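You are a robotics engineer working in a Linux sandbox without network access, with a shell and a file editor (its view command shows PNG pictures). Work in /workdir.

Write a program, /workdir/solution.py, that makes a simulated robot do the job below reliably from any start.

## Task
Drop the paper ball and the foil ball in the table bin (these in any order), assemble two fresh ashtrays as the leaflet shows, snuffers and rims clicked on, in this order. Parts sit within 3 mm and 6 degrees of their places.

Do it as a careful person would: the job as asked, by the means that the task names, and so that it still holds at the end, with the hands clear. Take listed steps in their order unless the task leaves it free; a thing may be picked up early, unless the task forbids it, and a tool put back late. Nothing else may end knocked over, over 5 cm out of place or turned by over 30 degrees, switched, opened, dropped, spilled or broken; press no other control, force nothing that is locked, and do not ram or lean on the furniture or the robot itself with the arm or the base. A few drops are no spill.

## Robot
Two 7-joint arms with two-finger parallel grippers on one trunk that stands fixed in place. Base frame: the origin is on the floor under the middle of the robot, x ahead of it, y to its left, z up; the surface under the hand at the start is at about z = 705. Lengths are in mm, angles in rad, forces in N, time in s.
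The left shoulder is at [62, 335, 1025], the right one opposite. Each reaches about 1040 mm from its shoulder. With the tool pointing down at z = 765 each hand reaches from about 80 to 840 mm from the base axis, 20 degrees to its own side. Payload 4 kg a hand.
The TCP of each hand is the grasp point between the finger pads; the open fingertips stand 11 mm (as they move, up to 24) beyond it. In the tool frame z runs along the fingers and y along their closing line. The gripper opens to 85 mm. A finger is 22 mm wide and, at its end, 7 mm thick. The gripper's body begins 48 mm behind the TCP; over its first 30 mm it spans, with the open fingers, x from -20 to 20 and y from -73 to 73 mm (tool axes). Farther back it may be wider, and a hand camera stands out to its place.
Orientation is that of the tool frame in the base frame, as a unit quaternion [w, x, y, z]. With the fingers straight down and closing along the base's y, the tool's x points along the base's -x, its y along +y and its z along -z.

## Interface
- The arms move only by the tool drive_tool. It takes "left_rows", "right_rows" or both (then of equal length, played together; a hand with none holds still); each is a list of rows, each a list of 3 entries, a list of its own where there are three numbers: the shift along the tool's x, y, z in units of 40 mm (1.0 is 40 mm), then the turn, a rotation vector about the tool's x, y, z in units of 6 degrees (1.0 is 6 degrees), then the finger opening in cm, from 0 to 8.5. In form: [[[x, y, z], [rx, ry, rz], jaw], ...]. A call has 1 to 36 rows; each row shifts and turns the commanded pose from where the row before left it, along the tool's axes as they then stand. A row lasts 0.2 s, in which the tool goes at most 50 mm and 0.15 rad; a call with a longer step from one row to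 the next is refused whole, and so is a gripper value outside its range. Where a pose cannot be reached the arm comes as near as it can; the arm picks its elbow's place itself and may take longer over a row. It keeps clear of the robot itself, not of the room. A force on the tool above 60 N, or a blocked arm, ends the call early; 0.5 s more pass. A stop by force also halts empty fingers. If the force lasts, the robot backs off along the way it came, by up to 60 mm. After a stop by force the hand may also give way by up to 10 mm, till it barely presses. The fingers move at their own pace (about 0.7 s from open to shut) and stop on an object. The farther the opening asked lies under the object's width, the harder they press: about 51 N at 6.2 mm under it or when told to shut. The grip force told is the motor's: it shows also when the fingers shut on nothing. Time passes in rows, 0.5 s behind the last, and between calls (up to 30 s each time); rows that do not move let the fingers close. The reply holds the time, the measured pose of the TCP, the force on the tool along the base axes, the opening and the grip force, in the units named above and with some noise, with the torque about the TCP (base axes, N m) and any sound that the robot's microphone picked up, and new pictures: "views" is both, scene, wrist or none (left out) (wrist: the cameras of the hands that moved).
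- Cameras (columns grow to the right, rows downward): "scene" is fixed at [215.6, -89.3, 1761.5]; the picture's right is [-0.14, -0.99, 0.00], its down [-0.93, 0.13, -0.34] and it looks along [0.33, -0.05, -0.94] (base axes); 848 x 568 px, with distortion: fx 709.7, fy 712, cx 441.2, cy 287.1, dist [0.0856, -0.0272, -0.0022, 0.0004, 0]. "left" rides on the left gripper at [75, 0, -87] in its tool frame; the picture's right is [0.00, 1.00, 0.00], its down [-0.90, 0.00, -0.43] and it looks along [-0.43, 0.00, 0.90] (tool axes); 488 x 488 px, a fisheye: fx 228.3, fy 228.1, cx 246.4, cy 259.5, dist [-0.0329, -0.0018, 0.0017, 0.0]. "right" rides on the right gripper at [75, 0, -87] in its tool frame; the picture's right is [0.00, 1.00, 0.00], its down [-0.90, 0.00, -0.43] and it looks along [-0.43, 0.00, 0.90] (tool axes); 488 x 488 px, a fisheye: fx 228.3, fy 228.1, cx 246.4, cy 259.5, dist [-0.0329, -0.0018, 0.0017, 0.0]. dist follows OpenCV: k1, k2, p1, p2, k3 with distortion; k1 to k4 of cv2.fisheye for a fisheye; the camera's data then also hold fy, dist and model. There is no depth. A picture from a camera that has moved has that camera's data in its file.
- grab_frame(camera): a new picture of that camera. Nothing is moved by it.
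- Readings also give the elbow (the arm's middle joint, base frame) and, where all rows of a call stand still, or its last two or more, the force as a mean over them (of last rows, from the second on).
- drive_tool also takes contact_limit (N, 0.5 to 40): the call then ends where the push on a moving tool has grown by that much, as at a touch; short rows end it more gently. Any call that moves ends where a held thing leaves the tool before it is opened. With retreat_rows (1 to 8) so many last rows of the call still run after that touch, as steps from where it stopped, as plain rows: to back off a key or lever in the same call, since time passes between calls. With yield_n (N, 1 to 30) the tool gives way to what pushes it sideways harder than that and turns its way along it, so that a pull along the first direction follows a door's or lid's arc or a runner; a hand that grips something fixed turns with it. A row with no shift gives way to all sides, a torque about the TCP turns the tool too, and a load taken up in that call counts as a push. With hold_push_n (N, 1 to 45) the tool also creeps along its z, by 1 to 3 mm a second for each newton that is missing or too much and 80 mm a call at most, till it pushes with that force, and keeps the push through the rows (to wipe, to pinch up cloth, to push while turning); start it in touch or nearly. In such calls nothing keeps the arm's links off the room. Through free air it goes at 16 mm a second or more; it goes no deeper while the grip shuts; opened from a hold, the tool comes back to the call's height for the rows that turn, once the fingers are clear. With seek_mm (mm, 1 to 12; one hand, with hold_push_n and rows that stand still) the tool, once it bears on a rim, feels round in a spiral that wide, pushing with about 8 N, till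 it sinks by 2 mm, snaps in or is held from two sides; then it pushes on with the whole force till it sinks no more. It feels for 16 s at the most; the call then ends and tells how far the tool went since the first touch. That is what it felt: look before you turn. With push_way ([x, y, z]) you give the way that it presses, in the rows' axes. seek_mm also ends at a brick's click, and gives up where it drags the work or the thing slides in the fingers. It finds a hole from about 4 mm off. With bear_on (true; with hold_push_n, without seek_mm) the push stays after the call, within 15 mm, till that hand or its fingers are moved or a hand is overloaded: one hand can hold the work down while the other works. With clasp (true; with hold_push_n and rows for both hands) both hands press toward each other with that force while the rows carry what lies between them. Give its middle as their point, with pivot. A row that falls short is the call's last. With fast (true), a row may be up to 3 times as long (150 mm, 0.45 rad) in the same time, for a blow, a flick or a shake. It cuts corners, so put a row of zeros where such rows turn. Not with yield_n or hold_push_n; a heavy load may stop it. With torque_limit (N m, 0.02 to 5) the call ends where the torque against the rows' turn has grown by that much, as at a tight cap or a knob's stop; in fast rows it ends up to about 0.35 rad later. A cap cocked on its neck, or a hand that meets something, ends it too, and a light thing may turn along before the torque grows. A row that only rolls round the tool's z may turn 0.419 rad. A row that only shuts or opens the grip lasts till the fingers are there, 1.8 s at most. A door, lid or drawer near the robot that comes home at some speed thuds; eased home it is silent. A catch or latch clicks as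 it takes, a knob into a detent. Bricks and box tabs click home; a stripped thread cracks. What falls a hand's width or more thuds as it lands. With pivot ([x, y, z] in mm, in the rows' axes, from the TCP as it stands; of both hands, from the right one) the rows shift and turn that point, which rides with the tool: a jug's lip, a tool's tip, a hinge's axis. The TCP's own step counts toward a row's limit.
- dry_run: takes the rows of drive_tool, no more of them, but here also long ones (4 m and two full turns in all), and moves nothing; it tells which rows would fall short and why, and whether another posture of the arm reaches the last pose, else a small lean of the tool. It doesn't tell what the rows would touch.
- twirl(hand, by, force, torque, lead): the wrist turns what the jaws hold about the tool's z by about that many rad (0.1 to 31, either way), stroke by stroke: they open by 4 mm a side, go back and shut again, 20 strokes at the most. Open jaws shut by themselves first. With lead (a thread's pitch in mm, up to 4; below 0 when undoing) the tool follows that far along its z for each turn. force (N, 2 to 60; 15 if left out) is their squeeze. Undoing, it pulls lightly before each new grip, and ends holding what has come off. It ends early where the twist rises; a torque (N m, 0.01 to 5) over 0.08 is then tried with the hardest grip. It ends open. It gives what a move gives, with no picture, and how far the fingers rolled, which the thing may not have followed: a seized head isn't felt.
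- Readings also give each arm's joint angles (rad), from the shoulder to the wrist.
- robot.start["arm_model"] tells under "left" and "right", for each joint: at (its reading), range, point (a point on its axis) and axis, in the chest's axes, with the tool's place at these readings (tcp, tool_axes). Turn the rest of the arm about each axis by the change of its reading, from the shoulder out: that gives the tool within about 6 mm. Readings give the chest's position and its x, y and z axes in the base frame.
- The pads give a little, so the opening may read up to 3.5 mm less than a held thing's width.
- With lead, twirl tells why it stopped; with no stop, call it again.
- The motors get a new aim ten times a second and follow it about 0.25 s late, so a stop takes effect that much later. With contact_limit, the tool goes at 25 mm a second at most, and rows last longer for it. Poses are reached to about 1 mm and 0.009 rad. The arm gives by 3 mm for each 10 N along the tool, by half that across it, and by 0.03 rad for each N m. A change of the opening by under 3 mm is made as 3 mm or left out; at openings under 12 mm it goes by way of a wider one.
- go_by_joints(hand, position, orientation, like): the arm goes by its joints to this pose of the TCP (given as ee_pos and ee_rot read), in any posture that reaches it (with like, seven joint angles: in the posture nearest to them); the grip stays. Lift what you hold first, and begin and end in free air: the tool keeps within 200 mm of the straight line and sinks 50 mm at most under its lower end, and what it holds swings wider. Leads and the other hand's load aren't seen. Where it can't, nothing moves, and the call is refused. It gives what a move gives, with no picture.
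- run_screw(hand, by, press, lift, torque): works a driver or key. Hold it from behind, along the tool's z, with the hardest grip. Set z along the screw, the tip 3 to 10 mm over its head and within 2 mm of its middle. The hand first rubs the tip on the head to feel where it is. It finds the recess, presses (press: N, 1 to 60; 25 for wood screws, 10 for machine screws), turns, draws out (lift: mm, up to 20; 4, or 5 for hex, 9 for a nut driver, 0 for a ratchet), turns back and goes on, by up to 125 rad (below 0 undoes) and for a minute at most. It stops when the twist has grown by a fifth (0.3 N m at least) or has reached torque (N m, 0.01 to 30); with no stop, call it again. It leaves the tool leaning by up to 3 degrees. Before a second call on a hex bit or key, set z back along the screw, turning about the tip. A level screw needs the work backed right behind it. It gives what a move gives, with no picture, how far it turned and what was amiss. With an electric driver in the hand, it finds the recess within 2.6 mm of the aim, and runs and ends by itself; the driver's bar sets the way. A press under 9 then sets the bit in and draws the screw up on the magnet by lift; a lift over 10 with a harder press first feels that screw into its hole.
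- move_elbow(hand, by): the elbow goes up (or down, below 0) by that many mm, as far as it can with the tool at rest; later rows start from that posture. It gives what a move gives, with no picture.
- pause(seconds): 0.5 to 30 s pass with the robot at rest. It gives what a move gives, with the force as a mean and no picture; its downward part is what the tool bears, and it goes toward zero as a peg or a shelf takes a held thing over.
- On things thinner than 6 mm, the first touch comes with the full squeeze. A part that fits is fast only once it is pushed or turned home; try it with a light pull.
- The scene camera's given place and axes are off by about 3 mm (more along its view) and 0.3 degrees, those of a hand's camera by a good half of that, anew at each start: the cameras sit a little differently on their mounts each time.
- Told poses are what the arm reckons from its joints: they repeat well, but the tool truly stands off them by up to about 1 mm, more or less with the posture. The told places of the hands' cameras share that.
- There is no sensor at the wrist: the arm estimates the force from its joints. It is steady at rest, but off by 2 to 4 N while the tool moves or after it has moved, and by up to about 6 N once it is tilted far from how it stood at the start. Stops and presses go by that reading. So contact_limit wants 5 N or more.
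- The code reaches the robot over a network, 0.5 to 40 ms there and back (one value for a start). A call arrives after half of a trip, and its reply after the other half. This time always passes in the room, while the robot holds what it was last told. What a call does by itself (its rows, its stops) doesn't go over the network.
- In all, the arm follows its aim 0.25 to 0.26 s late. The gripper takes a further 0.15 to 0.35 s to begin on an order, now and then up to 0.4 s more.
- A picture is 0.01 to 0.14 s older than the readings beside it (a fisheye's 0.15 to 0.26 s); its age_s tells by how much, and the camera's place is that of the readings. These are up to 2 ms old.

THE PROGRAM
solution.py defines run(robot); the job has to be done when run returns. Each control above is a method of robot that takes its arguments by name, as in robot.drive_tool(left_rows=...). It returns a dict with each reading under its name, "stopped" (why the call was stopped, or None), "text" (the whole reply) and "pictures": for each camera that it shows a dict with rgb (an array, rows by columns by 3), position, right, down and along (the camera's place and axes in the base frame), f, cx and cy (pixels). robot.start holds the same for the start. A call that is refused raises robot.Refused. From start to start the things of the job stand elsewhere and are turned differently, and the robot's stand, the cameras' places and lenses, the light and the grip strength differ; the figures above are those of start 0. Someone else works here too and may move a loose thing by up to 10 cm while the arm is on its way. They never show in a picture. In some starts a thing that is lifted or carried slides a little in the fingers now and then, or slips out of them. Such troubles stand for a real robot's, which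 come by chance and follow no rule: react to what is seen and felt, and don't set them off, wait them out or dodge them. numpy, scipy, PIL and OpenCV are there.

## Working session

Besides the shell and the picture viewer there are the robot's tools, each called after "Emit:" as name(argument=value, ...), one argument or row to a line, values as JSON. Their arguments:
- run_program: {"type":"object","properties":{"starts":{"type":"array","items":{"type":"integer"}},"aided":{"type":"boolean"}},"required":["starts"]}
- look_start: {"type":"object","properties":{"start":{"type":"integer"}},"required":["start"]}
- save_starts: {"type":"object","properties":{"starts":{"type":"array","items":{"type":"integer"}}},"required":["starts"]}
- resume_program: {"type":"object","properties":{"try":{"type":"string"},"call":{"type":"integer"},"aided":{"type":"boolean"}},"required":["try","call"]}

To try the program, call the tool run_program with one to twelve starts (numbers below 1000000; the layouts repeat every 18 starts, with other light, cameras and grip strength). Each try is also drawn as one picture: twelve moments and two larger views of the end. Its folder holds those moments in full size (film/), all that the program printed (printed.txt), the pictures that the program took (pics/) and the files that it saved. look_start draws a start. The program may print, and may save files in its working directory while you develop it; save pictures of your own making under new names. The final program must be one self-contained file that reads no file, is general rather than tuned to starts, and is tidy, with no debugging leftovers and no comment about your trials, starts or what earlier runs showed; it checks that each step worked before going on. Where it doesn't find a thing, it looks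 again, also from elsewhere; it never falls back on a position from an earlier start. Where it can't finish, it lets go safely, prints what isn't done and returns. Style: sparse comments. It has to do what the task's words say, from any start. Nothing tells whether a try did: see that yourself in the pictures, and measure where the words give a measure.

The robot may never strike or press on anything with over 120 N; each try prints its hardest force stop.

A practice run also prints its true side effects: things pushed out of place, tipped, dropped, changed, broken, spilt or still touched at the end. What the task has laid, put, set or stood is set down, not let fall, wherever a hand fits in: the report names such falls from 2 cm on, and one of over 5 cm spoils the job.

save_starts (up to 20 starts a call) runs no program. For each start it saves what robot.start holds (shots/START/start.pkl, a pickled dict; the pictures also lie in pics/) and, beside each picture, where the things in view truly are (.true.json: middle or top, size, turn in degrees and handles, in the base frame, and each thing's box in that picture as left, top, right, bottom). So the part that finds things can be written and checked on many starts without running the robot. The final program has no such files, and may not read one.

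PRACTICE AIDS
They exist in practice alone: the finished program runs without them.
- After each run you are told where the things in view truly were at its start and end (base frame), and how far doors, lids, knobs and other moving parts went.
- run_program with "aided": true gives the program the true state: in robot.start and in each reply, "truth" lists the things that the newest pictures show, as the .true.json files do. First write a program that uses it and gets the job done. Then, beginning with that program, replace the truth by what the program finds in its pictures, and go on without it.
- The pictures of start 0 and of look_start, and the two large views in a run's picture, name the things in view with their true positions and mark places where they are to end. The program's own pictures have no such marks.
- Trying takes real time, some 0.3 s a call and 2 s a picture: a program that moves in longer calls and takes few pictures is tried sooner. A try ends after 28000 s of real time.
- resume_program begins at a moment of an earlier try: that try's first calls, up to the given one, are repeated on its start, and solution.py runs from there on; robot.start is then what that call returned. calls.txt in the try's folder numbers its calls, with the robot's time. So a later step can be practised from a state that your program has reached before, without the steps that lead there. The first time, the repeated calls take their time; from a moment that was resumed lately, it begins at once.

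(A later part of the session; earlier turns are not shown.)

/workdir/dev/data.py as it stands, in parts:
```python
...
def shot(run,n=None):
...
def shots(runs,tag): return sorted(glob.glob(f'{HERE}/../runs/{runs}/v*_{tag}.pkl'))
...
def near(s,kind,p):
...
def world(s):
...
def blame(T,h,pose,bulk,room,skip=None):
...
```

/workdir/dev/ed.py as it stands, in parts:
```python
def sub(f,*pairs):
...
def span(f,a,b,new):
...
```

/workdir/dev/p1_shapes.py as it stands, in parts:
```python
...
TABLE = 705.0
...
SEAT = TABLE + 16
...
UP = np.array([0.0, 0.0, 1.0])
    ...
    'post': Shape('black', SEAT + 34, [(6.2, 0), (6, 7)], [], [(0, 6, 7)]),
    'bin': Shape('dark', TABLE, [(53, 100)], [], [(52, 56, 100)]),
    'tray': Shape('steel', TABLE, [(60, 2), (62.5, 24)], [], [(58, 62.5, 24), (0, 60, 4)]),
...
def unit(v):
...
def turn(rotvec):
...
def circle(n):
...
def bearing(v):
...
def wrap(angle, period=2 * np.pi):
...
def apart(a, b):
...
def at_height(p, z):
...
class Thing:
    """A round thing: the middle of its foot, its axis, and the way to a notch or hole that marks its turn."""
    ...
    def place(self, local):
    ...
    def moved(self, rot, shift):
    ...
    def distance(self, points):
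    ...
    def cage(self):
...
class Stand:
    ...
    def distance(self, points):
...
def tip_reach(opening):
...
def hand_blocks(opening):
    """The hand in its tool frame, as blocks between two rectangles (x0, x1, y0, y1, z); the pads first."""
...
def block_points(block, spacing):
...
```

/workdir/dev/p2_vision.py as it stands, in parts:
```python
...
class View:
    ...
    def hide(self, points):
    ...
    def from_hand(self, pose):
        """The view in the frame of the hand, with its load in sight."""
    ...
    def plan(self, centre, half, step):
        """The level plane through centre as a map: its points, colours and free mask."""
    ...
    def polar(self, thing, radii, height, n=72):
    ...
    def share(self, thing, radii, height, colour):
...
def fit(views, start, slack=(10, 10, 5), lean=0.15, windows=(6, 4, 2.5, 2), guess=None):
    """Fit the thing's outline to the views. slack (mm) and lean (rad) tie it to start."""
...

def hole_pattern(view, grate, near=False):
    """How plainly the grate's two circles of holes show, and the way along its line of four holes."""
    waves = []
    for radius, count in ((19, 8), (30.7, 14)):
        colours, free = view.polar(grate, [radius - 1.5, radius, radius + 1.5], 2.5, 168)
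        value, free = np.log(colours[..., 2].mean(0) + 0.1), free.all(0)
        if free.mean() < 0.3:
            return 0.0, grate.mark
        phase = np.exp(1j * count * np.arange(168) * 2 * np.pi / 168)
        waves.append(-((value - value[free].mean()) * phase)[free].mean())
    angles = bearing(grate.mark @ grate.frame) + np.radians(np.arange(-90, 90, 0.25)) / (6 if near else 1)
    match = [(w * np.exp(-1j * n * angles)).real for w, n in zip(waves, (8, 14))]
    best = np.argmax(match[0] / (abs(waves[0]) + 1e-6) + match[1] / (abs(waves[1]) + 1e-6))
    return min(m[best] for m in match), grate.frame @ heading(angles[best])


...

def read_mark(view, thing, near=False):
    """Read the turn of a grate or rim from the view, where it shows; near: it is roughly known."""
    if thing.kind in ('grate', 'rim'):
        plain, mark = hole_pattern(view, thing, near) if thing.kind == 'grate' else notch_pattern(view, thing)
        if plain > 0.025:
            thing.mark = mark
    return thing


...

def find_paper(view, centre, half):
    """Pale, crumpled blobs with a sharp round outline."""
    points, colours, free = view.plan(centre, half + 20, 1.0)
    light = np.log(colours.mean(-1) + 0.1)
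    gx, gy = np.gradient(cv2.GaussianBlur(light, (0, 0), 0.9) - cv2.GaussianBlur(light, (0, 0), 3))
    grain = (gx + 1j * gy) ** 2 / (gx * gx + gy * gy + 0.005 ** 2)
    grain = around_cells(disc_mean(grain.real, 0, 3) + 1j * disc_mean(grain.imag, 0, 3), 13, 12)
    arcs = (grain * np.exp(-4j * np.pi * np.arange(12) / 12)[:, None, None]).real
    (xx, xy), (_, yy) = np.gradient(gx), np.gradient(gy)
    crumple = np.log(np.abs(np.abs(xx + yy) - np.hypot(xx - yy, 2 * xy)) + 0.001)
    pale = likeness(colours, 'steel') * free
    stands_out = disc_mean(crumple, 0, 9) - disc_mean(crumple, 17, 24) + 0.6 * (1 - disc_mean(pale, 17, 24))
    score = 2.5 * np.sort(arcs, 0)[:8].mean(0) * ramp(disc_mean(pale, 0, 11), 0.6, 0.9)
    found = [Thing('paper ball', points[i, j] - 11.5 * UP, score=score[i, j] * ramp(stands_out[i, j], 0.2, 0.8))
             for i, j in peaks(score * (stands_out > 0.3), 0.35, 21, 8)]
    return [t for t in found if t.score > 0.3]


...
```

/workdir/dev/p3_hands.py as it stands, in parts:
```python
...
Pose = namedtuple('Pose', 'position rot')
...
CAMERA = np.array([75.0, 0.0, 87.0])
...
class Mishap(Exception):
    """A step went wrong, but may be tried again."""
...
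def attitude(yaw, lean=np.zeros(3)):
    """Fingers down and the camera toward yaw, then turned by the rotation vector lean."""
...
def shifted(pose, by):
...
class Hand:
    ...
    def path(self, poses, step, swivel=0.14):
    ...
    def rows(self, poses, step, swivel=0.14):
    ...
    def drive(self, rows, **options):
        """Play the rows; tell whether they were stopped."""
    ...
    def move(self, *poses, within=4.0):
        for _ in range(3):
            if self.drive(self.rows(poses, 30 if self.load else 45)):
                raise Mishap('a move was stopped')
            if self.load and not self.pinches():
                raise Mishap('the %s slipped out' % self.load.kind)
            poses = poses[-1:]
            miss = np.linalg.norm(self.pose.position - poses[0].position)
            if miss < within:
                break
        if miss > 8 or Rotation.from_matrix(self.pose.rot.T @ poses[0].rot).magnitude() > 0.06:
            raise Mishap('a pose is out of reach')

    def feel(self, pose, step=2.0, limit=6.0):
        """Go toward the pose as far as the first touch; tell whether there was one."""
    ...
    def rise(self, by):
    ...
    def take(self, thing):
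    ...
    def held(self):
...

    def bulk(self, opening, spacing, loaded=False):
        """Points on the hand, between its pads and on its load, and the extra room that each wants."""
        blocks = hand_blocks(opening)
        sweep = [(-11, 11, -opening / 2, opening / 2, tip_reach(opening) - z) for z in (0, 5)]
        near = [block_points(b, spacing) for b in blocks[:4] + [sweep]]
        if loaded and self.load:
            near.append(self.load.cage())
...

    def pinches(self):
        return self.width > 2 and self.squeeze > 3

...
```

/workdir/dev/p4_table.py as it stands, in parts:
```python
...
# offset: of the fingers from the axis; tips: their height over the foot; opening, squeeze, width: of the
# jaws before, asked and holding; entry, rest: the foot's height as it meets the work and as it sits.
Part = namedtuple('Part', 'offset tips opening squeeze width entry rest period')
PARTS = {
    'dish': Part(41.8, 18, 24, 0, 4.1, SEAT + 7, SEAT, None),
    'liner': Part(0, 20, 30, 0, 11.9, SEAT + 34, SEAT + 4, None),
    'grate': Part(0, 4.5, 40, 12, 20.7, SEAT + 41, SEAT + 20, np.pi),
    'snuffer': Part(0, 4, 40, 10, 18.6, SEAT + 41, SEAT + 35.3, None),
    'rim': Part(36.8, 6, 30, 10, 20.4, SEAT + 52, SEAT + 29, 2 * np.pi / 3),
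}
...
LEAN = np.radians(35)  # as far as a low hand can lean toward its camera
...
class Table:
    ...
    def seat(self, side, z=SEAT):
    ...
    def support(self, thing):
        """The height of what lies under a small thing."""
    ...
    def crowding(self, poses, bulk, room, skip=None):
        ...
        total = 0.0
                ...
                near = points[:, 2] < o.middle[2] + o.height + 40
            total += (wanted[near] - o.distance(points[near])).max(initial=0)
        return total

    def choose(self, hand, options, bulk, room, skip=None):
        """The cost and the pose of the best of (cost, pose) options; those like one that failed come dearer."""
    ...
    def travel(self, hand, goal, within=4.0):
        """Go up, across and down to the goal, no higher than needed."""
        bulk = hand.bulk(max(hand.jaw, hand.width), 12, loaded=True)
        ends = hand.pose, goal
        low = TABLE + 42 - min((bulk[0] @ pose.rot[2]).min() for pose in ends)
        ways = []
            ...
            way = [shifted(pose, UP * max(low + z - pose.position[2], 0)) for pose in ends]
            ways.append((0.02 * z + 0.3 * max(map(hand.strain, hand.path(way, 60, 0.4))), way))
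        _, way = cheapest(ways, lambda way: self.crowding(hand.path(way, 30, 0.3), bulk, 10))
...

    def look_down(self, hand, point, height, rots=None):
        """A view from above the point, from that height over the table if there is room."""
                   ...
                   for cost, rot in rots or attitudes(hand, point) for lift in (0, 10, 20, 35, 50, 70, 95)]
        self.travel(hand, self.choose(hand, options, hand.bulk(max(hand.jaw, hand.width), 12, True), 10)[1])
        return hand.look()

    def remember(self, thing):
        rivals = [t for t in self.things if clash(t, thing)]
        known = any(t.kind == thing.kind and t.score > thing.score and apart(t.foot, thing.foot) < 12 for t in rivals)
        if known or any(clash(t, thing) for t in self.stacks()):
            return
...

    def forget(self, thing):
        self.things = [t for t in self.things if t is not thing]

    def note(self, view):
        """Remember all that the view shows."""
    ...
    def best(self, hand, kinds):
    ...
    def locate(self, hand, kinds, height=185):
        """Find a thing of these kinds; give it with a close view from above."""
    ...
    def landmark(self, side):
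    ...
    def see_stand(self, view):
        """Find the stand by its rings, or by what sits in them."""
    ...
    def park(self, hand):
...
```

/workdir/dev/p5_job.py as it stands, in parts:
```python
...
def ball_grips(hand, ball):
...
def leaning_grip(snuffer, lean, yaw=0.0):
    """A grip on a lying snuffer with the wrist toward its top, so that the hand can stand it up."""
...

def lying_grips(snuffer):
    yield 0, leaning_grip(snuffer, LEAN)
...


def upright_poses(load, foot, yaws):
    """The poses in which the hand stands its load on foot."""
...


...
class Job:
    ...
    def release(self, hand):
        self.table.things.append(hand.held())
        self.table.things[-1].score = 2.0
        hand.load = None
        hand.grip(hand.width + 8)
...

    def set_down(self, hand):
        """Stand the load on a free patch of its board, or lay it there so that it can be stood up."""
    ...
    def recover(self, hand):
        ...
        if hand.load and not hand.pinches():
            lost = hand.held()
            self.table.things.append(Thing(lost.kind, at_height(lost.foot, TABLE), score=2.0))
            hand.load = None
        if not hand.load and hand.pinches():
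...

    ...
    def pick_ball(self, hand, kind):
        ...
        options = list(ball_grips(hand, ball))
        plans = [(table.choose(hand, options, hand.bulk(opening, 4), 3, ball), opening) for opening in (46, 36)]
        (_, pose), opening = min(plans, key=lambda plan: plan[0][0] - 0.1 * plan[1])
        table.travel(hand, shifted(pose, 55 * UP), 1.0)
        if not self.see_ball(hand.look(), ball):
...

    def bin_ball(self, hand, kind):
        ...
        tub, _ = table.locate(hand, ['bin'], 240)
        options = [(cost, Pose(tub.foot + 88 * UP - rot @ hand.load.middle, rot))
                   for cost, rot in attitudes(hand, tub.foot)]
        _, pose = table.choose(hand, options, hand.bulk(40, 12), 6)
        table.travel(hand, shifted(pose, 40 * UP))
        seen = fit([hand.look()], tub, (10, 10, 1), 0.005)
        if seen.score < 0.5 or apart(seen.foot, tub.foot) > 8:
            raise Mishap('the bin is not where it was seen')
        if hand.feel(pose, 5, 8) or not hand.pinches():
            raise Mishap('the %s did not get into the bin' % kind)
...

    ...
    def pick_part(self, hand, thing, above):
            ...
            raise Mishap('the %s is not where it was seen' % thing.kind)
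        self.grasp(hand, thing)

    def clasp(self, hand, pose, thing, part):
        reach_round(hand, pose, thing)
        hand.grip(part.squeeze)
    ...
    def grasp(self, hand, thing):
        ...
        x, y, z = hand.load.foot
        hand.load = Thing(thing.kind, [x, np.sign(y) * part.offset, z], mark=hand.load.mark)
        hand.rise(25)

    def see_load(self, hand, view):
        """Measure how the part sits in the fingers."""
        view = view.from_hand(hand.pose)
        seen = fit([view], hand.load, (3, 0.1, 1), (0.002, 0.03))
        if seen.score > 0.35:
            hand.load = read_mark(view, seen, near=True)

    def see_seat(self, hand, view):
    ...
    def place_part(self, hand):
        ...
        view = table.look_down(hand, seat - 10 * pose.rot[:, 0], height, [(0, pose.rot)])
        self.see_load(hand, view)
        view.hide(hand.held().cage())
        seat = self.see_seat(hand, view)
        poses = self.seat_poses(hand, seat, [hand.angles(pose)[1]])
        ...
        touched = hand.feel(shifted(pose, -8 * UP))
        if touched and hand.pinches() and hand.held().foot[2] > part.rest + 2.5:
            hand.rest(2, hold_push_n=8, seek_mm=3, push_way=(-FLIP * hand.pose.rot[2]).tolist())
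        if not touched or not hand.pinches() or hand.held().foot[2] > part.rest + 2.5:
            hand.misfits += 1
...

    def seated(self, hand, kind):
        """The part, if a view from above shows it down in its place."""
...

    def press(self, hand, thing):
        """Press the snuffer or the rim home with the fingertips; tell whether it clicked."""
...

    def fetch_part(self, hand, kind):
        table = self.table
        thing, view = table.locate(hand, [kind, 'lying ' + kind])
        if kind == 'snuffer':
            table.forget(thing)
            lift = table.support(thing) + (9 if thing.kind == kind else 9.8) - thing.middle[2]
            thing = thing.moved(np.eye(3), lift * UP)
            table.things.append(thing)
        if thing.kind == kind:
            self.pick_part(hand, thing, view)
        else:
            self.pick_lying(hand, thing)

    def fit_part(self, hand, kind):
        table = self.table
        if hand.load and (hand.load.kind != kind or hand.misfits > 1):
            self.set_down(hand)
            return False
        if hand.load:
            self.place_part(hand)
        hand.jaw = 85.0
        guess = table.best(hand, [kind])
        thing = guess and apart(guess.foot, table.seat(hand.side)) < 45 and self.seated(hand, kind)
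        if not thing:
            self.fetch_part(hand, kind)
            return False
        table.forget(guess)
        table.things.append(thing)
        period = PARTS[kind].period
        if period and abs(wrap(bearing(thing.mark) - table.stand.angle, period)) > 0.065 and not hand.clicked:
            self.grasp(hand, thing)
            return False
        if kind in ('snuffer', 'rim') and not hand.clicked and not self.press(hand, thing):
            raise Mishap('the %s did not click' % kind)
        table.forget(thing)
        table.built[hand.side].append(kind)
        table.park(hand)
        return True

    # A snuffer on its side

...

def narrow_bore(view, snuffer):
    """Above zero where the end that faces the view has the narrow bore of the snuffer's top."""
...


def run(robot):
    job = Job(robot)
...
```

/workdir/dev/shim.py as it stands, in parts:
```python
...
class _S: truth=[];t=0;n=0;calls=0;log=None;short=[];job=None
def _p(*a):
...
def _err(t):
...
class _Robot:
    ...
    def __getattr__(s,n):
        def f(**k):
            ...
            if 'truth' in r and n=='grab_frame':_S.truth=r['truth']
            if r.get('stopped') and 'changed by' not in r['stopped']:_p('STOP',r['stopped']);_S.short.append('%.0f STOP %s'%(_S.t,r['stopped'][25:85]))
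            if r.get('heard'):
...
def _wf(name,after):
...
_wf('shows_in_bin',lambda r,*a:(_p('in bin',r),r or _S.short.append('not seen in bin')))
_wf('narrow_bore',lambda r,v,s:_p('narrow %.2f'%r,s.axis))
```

```bash
cd /workdir/dev && python3 - <<'P'
from data import *
import re
for kind,per in (('rim',120),('grate',180)):
    out=[]
    for f in sorted(glob.glob('../runs/00[89]*/log.txt')):
        ang=None
        for l in open(f):
            m=re.search(r' seat .* angle (\S+)',l)
            if m:ang=float(m[1])
            m=re.search(r'(seated|load|measured) .*%s .* yaw (\S+) ERR .* yaw (\S+)'%kind,l) or re.search(r'(seated|measured) %s .* yaw (\S+) ERR .* yaw (\S+)'%kind,l)
            if m: out.append((m[1],round(wrap(float(m[2])-float(m[3]),per),1),ang and round(wrap(float(m[3])-ang,per),1)))
    for t in('measured','load','seated'): print(kind,t,[o[1] for o in out if o[0]==t])
    print('  true-stand',[o[2] for o in out if o[0]=='seated'])
P
grep -h -A1 "feel True" ../runs/009_start{36,40,41,45,46}/log.txt | grep "feel True" | grep foot | awk '{printf "%s ", $NF}'; echo; grep -B1 -A0 -E "push|snap" ../runs/009_start46/log.txt | cut -c1-100 | tail -22
```

```text
rim measured [-0.5, -3.0, 0.2, -0.6, 1.2, 0.3, 0.6, 0.8, 0.5, -2.3, 0.8, -0.2, -1.2, -2.3, 0.8]
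rim load [1.2, -3.1, 2.8, -0.2, 2.8, -5.0, -3.2, 0.4, 3.1, -0.7, -2.9, -3.4, 0.9, -3.0, -2.0, -0.7, 2.0]
rim seated [-0.3, -0.7, 0.8, 0.2, -0.7, -0.3, -0.3, -0.5, -1.4, -0.5, 0.0, -1.3, 0.0, 0.3, 0.0, -0.5, 1.0, 2.2, 0.7]
  true-stand [-2.0, -2.0, 3.0, -2.8, -1.8, 0.4, -2.5, -2.5, 4.5, 2.5, -0.6, -2.7, 0.4, 2.9, -1.0, 0.2, 2.0, 0.5, -2.5]
grate measured [0.0, -0.2, 0.0, -0.5, -0.2, -0.8, 0.5, 0.4, -0.2, 0.0, 0.0, 0.2, 0.2, 0.0, 0.0, -0.5, 0.0, 0.3, 0.0, -0.5, 0.0, -0.4]
grate load [0.7, 0.5, -0.4, -0.3, 1.0, 0.9, -0.5, -0.1, 0.2, 0.9, 1.2, 1.0, 2.3, -0.2, 0.0, -0.4, 0.1, -0.2, -1.0, 0.3, 1.3, -0.5]
grate seated [0.0, -0.2, 0.2, -0.2, -0.5, -0.5, 0.8, -0.2, 0.0, 0.5, 0.5, 0.0, -0.2, -0.2, 0.0, 0.0, 0.0, 0.2, 0.5, 0.5, -0.2, 0.0]
  true-stand [-0.5, -0.5, 0.0, 0.0, -0.3, -0.5, 0.1, 0.1, -0.2, -1.5, -1.4, -0.4, -2.3, -0.7, 0.1, -0.1, -0.8, 0.1, 0.5, -0.5, -2.0, 2.4]
719.7 721.9 724.0 731.0 727.9 741.0 740.7 722.6 711.6 756.1 722.8 713.6 756.9 749.8 750.3 721.2 723.4 750.0 724.7 741.0 741.3 756.5 757.1 749.8 750.6 750.5 724.3 722.7 720.8 725.0 725.0 740.5 740.5 756.4 756.4 752.7 751.9 751.2 721.8 721.5 750.9 725.1 740.9 741.6 756.3 757.3 755.3 750.5 720.1 721.5 725.3 724.9 740.5 741.7 756.5 722.9 712.0 756.7 750.5 751.7 
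 358.5 c253  push 20 [497.1, -1.8, 796.9] [-4.8 -5.  20.9]
 358.5 c253 HEARD snap {'hold_push_n': 20}
--
 453.6 c316  feel True [563.4  86.3 798.2] left [0.2 0.1 8.2] F [-1.8  1.4  1.9] None
 454.9 c317  push 12 [563.9, 86.0, 797.9] [-4.8  3.1 13.1]
 456.2 c318  push 20 [564.2, 85.7, 797.7] [-6.6  4.  20.9]
 457.6 c319  push 28 [564.7, 86.1, 797.7] [-9.2  5.4 29.4]
 458.9 c320  push 36 [565.0, 86.2, 796.7] [-10.5   7.2  35.8]
 458.9 c320 HEARD snap {'hold_push_n': 36}
--
 499.0 c349  feel True [495.4  -0.9 783.7] left [0.3 0.8 8.7] F [-0.5  0.4  2.1] None
 500.3 c350  push 12 [495.6, -0.5, 783.4] [-3.  -0.7 12.9]
 501.7 c351  push 20 [495.5, -0.1, 783.0] [-4.9 -2.7 20.3]
 503.1 c352  push 28 [495.7, -0.4, 782.5] [-5.3 -4.2 27.4]
 503.1 c352 HEARD snap {'hold_push_n': 28}
--
 545.4 c379  feel True [564.6  86.9 783.6] left [ 0.2 -0.3  8.6] F [-3.3  1.3  1.8] None
 546.7 c380  push 12 [565.0, 87.0, 783.3] [-5.5  2.3 12.2]
 548.6 c381  push 20 [565.5, 87.0, 783.7] [-8.1  3.9 20.2]
 549.9 c382  push 28 [565.7, 87.1, 783.5] [-10.1   6.3  28.1]
 551.9 c383  push 36 [566.2, 87.4, 781.0] [-10.4   5.1  32.6]
 551.9 c383 HEARD snap {'hold_push_n': 36}
```

```bash
cd /workdir/dev && python3 - <<'P'
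from ed import *
sub('p1_shapes.py',"[(52, 56, 100)]","[(0, 56, 100)]")
f='p2_vision.py'
sub(f,'def hole_pattern(view, grate, near=False):','def hole_pattern(view, grate):',
'    angles = bearing(grate.mark @ grate.frame) + np.radians(np.arange(-90, 90, 0.25)) / (6 if near else 1)\n','    angles = np.radians(np.arange(-90, 90, 0.25))\n',
'''def read_mark(view, thing, near=False):
    """Read the turn of a grate or rim from the view, where it shows; near: it is roughly known."""''','''def read_mark(view, thing):
    """Read the turn of a grate or rim from the view, where it shows."""''',
"hole_pattern(view, thing, near) if","hole_pattern(view, thing) if",
'''def find_paper(''','''def upside_down(view, snuffer):
    """Whether a standing snuffer, seen from above, shows the wide bore of its foot."""
    snuffer = fit([view], snuffer, (6, 6, 15), 0.002, (4, 2.5, 2))
    bore, face = np.log(view.polar(snuffer, [6.2, 8], 18, 48)[0][..., 0] + 0.02)
    return np.median(np.abs(bore - face)) > 0.16


def narrow_bore(view, snuffer):
    """Higher where the end of a lying snuffer that faces the view is its top; nan if it is hidden."""
    snuffer = fit([view], snuffer, (3, 3, 1), 0.05, (4, 2.5, 2))
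    light = np.log(view.polar(snuffer, np.arange(3, 9.1, 0.5), 18, 48)[0].mean(-1) + 0.1)
    edges = np.abs(np.diff(light, axis=0)).mean(1) + 1e-6
    return np.log(edges[1:5].mean() / edges[7:11].mean()) if snuffer.score > 0.5 else np.nan


def find_paper(''')

f='p3_hands.py'
span(f,'    def bulk(','    def pinches','''    def bulk(self, opening, spacing, more=()):
        """Points on the hand and between its fingertips, and the extra room that each wants."""
        blocks = hand_blocks(opening)
        sweep = np.linspace([0, -opening / 2, 0], [0, opening / 2, 0], 30) - tip_reach(opening) * UP
        groups = [(block_points(b, spacing), 0) for b in blocks[:4]] + [(block_points(b, 16), 8) for b in blocks[4:]]
        groups += [(points, 0) for points in (sweep - [11, 0, 0], sweep, sweep + [11, 0, 0], *more)]
        return np.concatenate([g for g, _ in groups]), np.concatenate([[room] * len(g) for g, room in groups])

    def laden(self):
        return self.bulk(max(self.jaw, self.width), 12, [self.load.cage()] if self.load else [])

''')
f='p4_table.py'
sub(f,'''            total += (wanted[near] - o.distance(points[near])).max(initial=0)
''','''            gaps = o.distance(points[near])
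            total += (wanted[near] - gaps).max(initial=0) + 6 * min(-gaps.min(initial=0), 2)
''',
"        bulk = hand.bulk(max(hand.jaw, hand.width), 12, loaded=True)\n        ends = hand.pose, goal\n","        bulk, ends = hand.laden(), (hand.pose, goal)\n",
"max(map(hand.strain, hand.path(way, 60, 0.4)))","max(map(hand.strain, [*ends, *hand.path(way, 60, 0.4)]))",
"hand.bulk(max(hand.jaw, hand.width), 12, True), 10)[1])","hand.laden(), 10)[1])",
'''        known = any(t.kind == thing.kind and t.score > thing.score and apart(t.foot, thing.foot) < 12 for t in rivals)
''','''        known = any(t.kind == thing.kind and apart(t.foot, thing.foot) < 12 and t.score > thing.score + 0.25
                    for t in rivals)
''',
'''jaws before, asked and holding; entry, rest: the foot's height as it meets the work and as it sits.
Part = namedtuple('Part', 'offset tips opening squeeze width entry rest period')''','''jaws before, asked and holding; entry, inside, rest: the foot's height as it meets the work, once it is
# surely led by it, and as it sits; period: of its pattern.
Part = namedtuple('Part', 'offset tips opening squeeze width entry inside rest period')''',
'SEAT + 7, SEAT,','SEAT + 7, SEAT + 4.5, SEAT,','SEAT + 34, SEAT + 4,','SEAT + 34, SEAT + 15, SEAT + 4,',
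'SEAT + 41, SEAT + 20,','SEAT + 41, SEAT + 27, SEAT + 20,','SEAT + 41, SEAT + 35.3,','SEAT + 41, SEAT + 38.3, SEAT + 35.3,',
'SEAT + 52, SEAT + 29,','SEAT + 52, SEAT + 32.5, SEAT + 29,',
'''        if known or any(''','''        if known or any(''')

f='p5_job.py'
span(f,'def narrow_bore','def run(','')
sub(f,'''        plans = [(table.choose(hand, options, hand.bulk(opening, 4), 3, ball), opening) for opening in (46, 36)]
        (_, pose), opening = min(plans, key=lambda plan: plan[0][0] - 0.1 * plan[1])
''','''        sight = np.linspace(10 * UP + 0.15 * CAMERA, 55 * UP + CAMERA, 20)
        plans = [(table.choose(hand, options, hand.bulk(jaw, 4, [sight]), 2.5, ball), jaw) for jaw in (46, 35)]
        (_, pose), opening = min(plans, key=lambda plan: plan[0][0] - 0.1 * plan[1])
''',
'''        options = [(cost, Pose(tub.foot + 88 * UP - rot @ hand.load.middle, rot))''','''        options = [(cost, Pose(tub.foot + 128 * UP - rot @ hand.load.middle, rot))''',
"        table.travel(hand, shifted(pose, 40 * UP))\n","        table.travel(hand, pose)\n",
"if hand.feel(pose, 5, 8) or","if hand.feel(shifted(pose, -40 * UP), 5, 8) or",
'''        view = view.from_hand(hand.pose)
        seen = fit([view], hand.load, (3, 0.1, 1), (0.002, 0.03))
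        if seen.score > 0.35:
            hand.load = read_mark(view, seen, near=True)
''','''        seen = fit([view.from_hand(hand.pose)], hand.load, (3, 0.1, 1), (0.002, 0.03))
        if seen.score > 0.35:
            hand.load = seen
        view.hide(hand.held().cage())
''','''        self.see_load(hand, view)
        view.hide(hand.held().cage())
''','''        self.see_load(hand, view)
''',
"if touched and hand.pinches() and hand.held().foot[2] > part.rest + 2.5:","if touched and hand.pinches() and hand.held().foot[2] > part.inside:",
"if not touched or not hand.pinches() or hand.held().foot[2] > part.rest + 2.5:","if not touched or not hand.pinches() or hand.held().foot[2] > part.inside:")
span(f,'    def seated(','    def press(','''    def seated(self, hand, view, kind):
        """The part, if the view from above shows it down in its place."""
        table, part = self.table, PARTS[kind]
        table.built[hand.side].append(kind)
        table.see_stand(view)
        work, z = table.landmark(hand.side)
        table.built[hand.side].pop()
        work = fit([view], Thing(work, table.seat(hand.side, z)), (10, 10, 5), 0.02)
        if work.score < 0.45 or abs(work.foot[2] - z) > 3.5:
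            return None
        thing = Thing(kind, at_height(work.foot, part.rest), score=work.score)
        if kind == 'snuffer':
            thing = fit([view], thing, (5, 5, 0.1), 0.02, (4, 2.5, 2))
            right = thing.score > 0.5 and apart(thing.foot, work.foot) < 3.5
        elif kind == 'liner':
            right = view.share(thing, [15, 25, 34], 16, 'black') > 0.9 and view.share(work, [43], 34, 'steel') > 0.8
        else:
            right = kind != 'grate' or hole_pattern(view, thing)[0] > 0.06
        return thing if right else None

    def aligned(self, hand, view, thing):
        """Whether the seated grate or rim is turned as on the leaflet; if not, turn it where it sits."""
        error = wrap(bearing(read_mark(view, thing).mark) - self.table.stand.angle, PARTS[thing.kind].period)
        if abs(error) < 0.055 or not thing.mark.any():
            return True
        self.grasp(hand, thing)
        rot = turn(-error * UP)
        turned = Pose(thing.foot + rot @ (hand.pose.position - thing.foot), rot @ hand.pose.rot)
        hand.drive(hand.rows([shifted(hand.pose, 1.5 * UP), shifted(turned, 1.5 * UP), turned], 2, 0.05))
        self.release(hand)
        return False

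''')
sub(f,'''mark=hand.load.mark)
        hand.rise(25)
''','''mark=hand.load.mark)
''','''        self.grasp(hand, thing)

    def clasp''','''        self.grasp(hand, thing)
        hand.rise(25)

    def clasp''',
'''        self.table.things.append(hand.held())
        self.table.things[-1].score = 2.0
''','''        self.table.expect(hand.held())
''','''            lost = hand.held()
            self.table.things.append(Thing(lost.kind, at_height(lost.foot, TABLE), score=2.0))
''','''            self.table.expect(Thing(hand.load.kind, at_height(hand.held().foot, TABLE)))
''')
sub('p4_table.py','''    def forget(self''','''    def expect(self, thing):
        """Note where a thing should be, so that it is looked for there first."""
        self.things.append(Thing(thing.kind, thing.foot, thing.axis, score=2.0))

    def forget(self''','''and t.score > thing.score + 0.25
''','''and 1.5 > t.score > thing.score + 0.25
''')
span(f,'    def fetch_part(','def run(','''    def fetch_part(self, hand, kind):
        table = self.table
        thing, view = table.locate(hand, [kind, 'lying ' + kind])
        if kind == 'snuffer':
            table.forget(thing)
            lift = table.support(thing) + (9 if thing.kind == kind else 9.8) - thing.middle[2]
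            thing = thing.moved(np.eye(3), lift * UP)
            table.things.append(thing)
        if thing.kind != kind:
            self.pick_to_tip(hand, thing, self.top_end(hand, thing))
        elif kind == 'snuffer' and upside_down(view, thing):
            self.pick_to_tip(hand, thing, circle(18))
        else:
            self.pick_part(hand, thing, view)

    def fit_part(self, hand, kind):
        table = self.table
        if hand.load and (hand.load.kind != kind or hand.misfits > 1):
            self.set_down(hand)
            return False
        if hand.load:
            self.place_part(hand)
        hand.jaw = 85.0
        guess, thing = table.best(hand, [kind]), None
        if guess and apart(guess.foot, table.seat(hand.side)) < 45:
            view = table.look_down(hand, table.seat(hand.side), 195)
            thing = self.seated(hand, view, kind)
        if not thing:
            self.fetch_part(hand, kind)
            return False
        marked = Thing('grate', at_height(thing.foot, PARTS['grate'].rest)) if kind == 'snuffer' else thing
        if PARTS[marked.kind].period and not hand.clicked and not self.aligned(hand, view, marked):
            return False
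        if kind in ('snuffer', 'rim') and not hand.clicked and not self.press(hand, thing):
            raise Mishap('the %s did not click' % kind)
        table.things = [t for t in table.things if apart(t.foot, thing.foot) > 45]
        table.built[hand.side].append(kind)
        table.park(hand)
        return True

    # A snuffer on its side or on its head

    def top_end(self, hand, snuffer):
        """The way to a lying snuffer's top as a list of one, which is empty if its ends can't be told apart."""
        across = bearing(snuffer.axis) + np.pi / 2
        rots = [(0, attitude(across)), (0, attitude(across + np.pi))]
        ways = snuffer.axis, -snuffer.axis
        views = [self.table.look_down(hand, snuffer.middle + 115 * way, 135, rots) for way in ways]
        ends = [Thing(snuffer.kind, snuffer.middle - 9 * way, way) for way in ways]
        narrow = [narrow_bore(view, end) for view, end in zip(views, ends)]
        if abs(narrow[0] - narrow[1]) > 0.2:
            return [unit(at_height(fit(views, ends[np.argmax(narrow)], (3, 3, 0.1), 0.05, (4, 2.5, 2)).axis, 0))]
        return []

    def pick_to_tip(self, hand, snuffer, ways):
        """Take the snuffer so that one of these level ways can be turned up, or else just so as to move it."""
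        def laid(way):
            return Thing('lying snuffer', at_height(snuffer.middle, floor + 9.8) - 9 * way, way)

        table = self.table
        floor = table.support(snuffer)
        plain = laid(ways[0] if len(ways) else snuffer.axis)
        options = list(straight_grips(plain))
        for way in ways:
            options += [(0, leaning_grip(laid(way), LEAN)), (3, leaning_grip(laid(way), np.pi / 2 - LEAN, np.pi))]
        _, pose = table.choose(hand, options, hand.bulk(34, 5), 1.5, snuffer)
        hand.jaw = 34.0
        table.travel(hand, shifted(pose, 35 * UP), 0.6)
        self.clasp(hand, pose, snuffer, PARTS['snuffer'])
        hand.take(plain if pose.rot[2, 2] > 0.95 else laid(unit(at_height(pose.rot[:, 2], 0))))
        hand.rise(25)


''')
span(f,'def lying_grips(','def upright_poses','''def straight_grips(snuffer):
    """(cost, pose) of a hand that points down and takes a lying snuffer by its sides or by its ends."""
    for quarter in range(4):
        rot = attitude(bearing(snuffer.axis) + quarter * np.pi / 2)
        for depth in (7, 2, -3) if quarter % 2 else (7, 3):
            for aside in (0, -7, 7):
                position = snuffer.middle + rot @ [aside, 0, tip_reach(19) - depth]
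                yield 18 + (abs(aside) - depth) / 2, Pose(position, rot)


''')
sub('shim.py',"_wf('narrow_bore'","_wf('upside_down',lambda r,v,s:r and (_p('UPSIDE'),_S.short.append('%.0f upside'%_S.t)))\n_wrap(Job,'aligned',lambda J,r,h,v,t:(_p('aligned',r,_err(t)),r or _S.short.append('%.0f turn %s'%(_S.t,t.kind))))\n_wf('narrow_bore'",
"_S.short.append('%.0f STOP %s'%(_S.t,r['stopped'][25:85]))","'left the tool' in r['stopped'] or 'it sank' in r['stopped'] or _S.short.append('%.0f STOP %s'%(_S.t,r['stopped'][30:85]))")
sub('p3_hands.py','''            if self.drive(self.rows(poses, 30 if self.load else 45)):
                raise Mishap('a move was stopped')
            if self.load and not self.pinches():
                raise Mishap('the %s slipped out' % self.load.kind)
''','''            stopped = self.drive(self.rows(poses, 30 if self.load else 45))
            if self.load and not self.pinches():
                raise Mishap('the %s slipped out' % self.load.kind)
            if stopped:
                raise Mishap('a move was stopped')
''')
P
./build.sh; python3 - <<'P'
import sys;sys.path.insert(0,'/workdir/dev')
from data import *
o={0:[],180:[]}
for f in shots('0*','locate'):
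    s=shot(f);q=near(s,'snuffer',s.view.position)
    if not q or apart(q['centre'],s.view.position)>15 or q['tilt'] not in(0,180):continue
    t=fit([s.view],Thing('snuffer',np.array(q['centre'])-9*UP),(6,6,15),.002,(4,2.5,2))
    b,c=np.log(s.view.polar(t,[6.2,8],18,48)[0][...,0]+.02);o[q['tilt']].append(np.median(abs(b-c)))
print(np.sort(o[0])[-8:],np.sort(o[180]))
o=[]
for f in shots('0*','top_end'):
    s=shot(f);t=min([t for t in s.things if t.kind=='lying snuffer'],key=lambda t:apart(t.middle,s.view.position));o.append(fit([s.view],t,(3,3,1),.05,(4,2.5,2)).score)
print(np.sort(o))
o=[]
for f in shots('0*','seated'):
    s=shot(f)
    if s.built[s.side]==['dish']:
        w=fit([s.view],Thing('seated dish',s.stand.rings[s.side=='right'].foot),(10,10,5),.02)
        o.append((s.view.share(Thing('liner',at_height(w.foot,725)),[15,25,34],16,'black'),s.view.share(w,[43],34,'steel')))
print(np.sort(np.array(o),0).T)
for r,n in(('009_start44',11),('008_start22',28),('008_start22',31),('009_start36',14)):
    s=shot(r,n);h,T=world(s);T.things=[t for t in T.things if t.score<2];T.note(s.view);b=min([t for t in T.things if 'ball' in t.kind],key=lambda t:apart(t.foot,s.view.position))
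    T.forget(b);b=Thing(b.kind,at_height(b.foot,T.support(b)));tray=[t for t in T.things if t.kind=='tray'][0]
    sight = np.linspace(10 * UP + 0.15 * CAMERA, 55 * UP + CAMERA, 20);t0=time.time()
    for j in(46,35):
        c,p=T.choose(h,list(ball_grips(h,b)),h.bulk(j,4,[sight]),2.5);print(r,j,round(c,1),'ball',(b.middle-p.position)@p.rot,'tray',(tray.middle-p.position)@p.rot,blame(T,h,p,h.bulk(j,4,[sight]),2.5),round(time.time()-t0,1))
P
```

```text
1497 lines
[0.04 0.05 0.05 0.05 0.05 0.05 0.05 0.05] [0.31 0.32 0.32 0.33 0.34 0.37 0.44 0.56]
[0.23 0.26 0.28 0.29 0.35 0.38 0.38 0.4  0.42 0.42 0.45 0.47 0.47 0.47 0.48 0.48 0.5  0.5  0.5  0.5  0.53 0.57 0.6  0.62 0.62 0.65 0.65 0.68 0.68 0.7  0.7  0.7  0.7  0.72 0.72 0.72 0.72 0.72 0.75
 0.75 0.78 0.78 0.8  0.8  0.85 0.88 0.88 0.9  0.9  0.9  0.93 0.93 0.93 0.95 0.97 0.97 0.97 1.  ]
[[0.5  0.65 0.82 0.85 0.86 0.89 0.89 0.9  0.92 0.92 0.93 0.95 0.96 0.96 0.96 0.96 0.97 0.98 0.98 0.98 0.98 0.99 0.99 0.99 1.   1.   1.   1.  ]
 [0.98 1.   1.   1.   1.   1.   1.   1.   1.   1.   1.   1.   1.   1.   1.   1.   1.   1.   1.   1.   1.   1.   1.   1.   1.   1.   1.   1.  ]]
009_start44 46 47.0 ball [  0.   0. -15.] tray [ 24.05  37.79 -17.77] strain 0.1; tray 4.4 at [ 11. -21. -21.] 1.4
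009_start44 35 8.6 ball [ -7.  -0. -15.] tray [ 37.75  -1.93 -17.77] strain 0.2; tray 1.4 at [-10.  30.  -8.] 2.2
008_start22 46 30.8 ball [ -0.     0.   -25.29] tray [-42.23  13.41 -13.41] strain 0.6; tray 1.6 at [-11.  30. -21.] 0.7
008_start22 35 21.8 ball [  7.     0.   -22.56] tray [-38.33  -0.91 -15.59] strain 0.3; tray 0.7 at [ 11.  25. -23.] 1.2
008_start22 46 27.8 ball [ -7.     0.   -23.43] tray [ 30.17 -17.64 -29.12] strain 0.5; tray 1.7 at [-11. -30. -21.] 0.8
008_start22 35 16.5 ball [ -7.    -0.   -20.69] tray [ 32.96 -10.18 -25.59] strain 0.7; tray 0.6 at [-11. -25. -23.] 1.3
009_start36 46 35.6 ball [  0.    -0.   -17.54] tray [-248.79 -140.73   -1.39] strain 0.2; Bounds 0.4 at [ 97. -16. 104.]; bin 10.3 at [-57.  17.  80.] 1.3
009_start36 35 35.6 ball [  0.    -0.   -17.54] tray [-248.79 -140.73   -1.39] strain 0.2; Bounds 0.4 at [ 97. -16. 104.]; bin 10.3 at [-57.  17.  80.] 2.6
```

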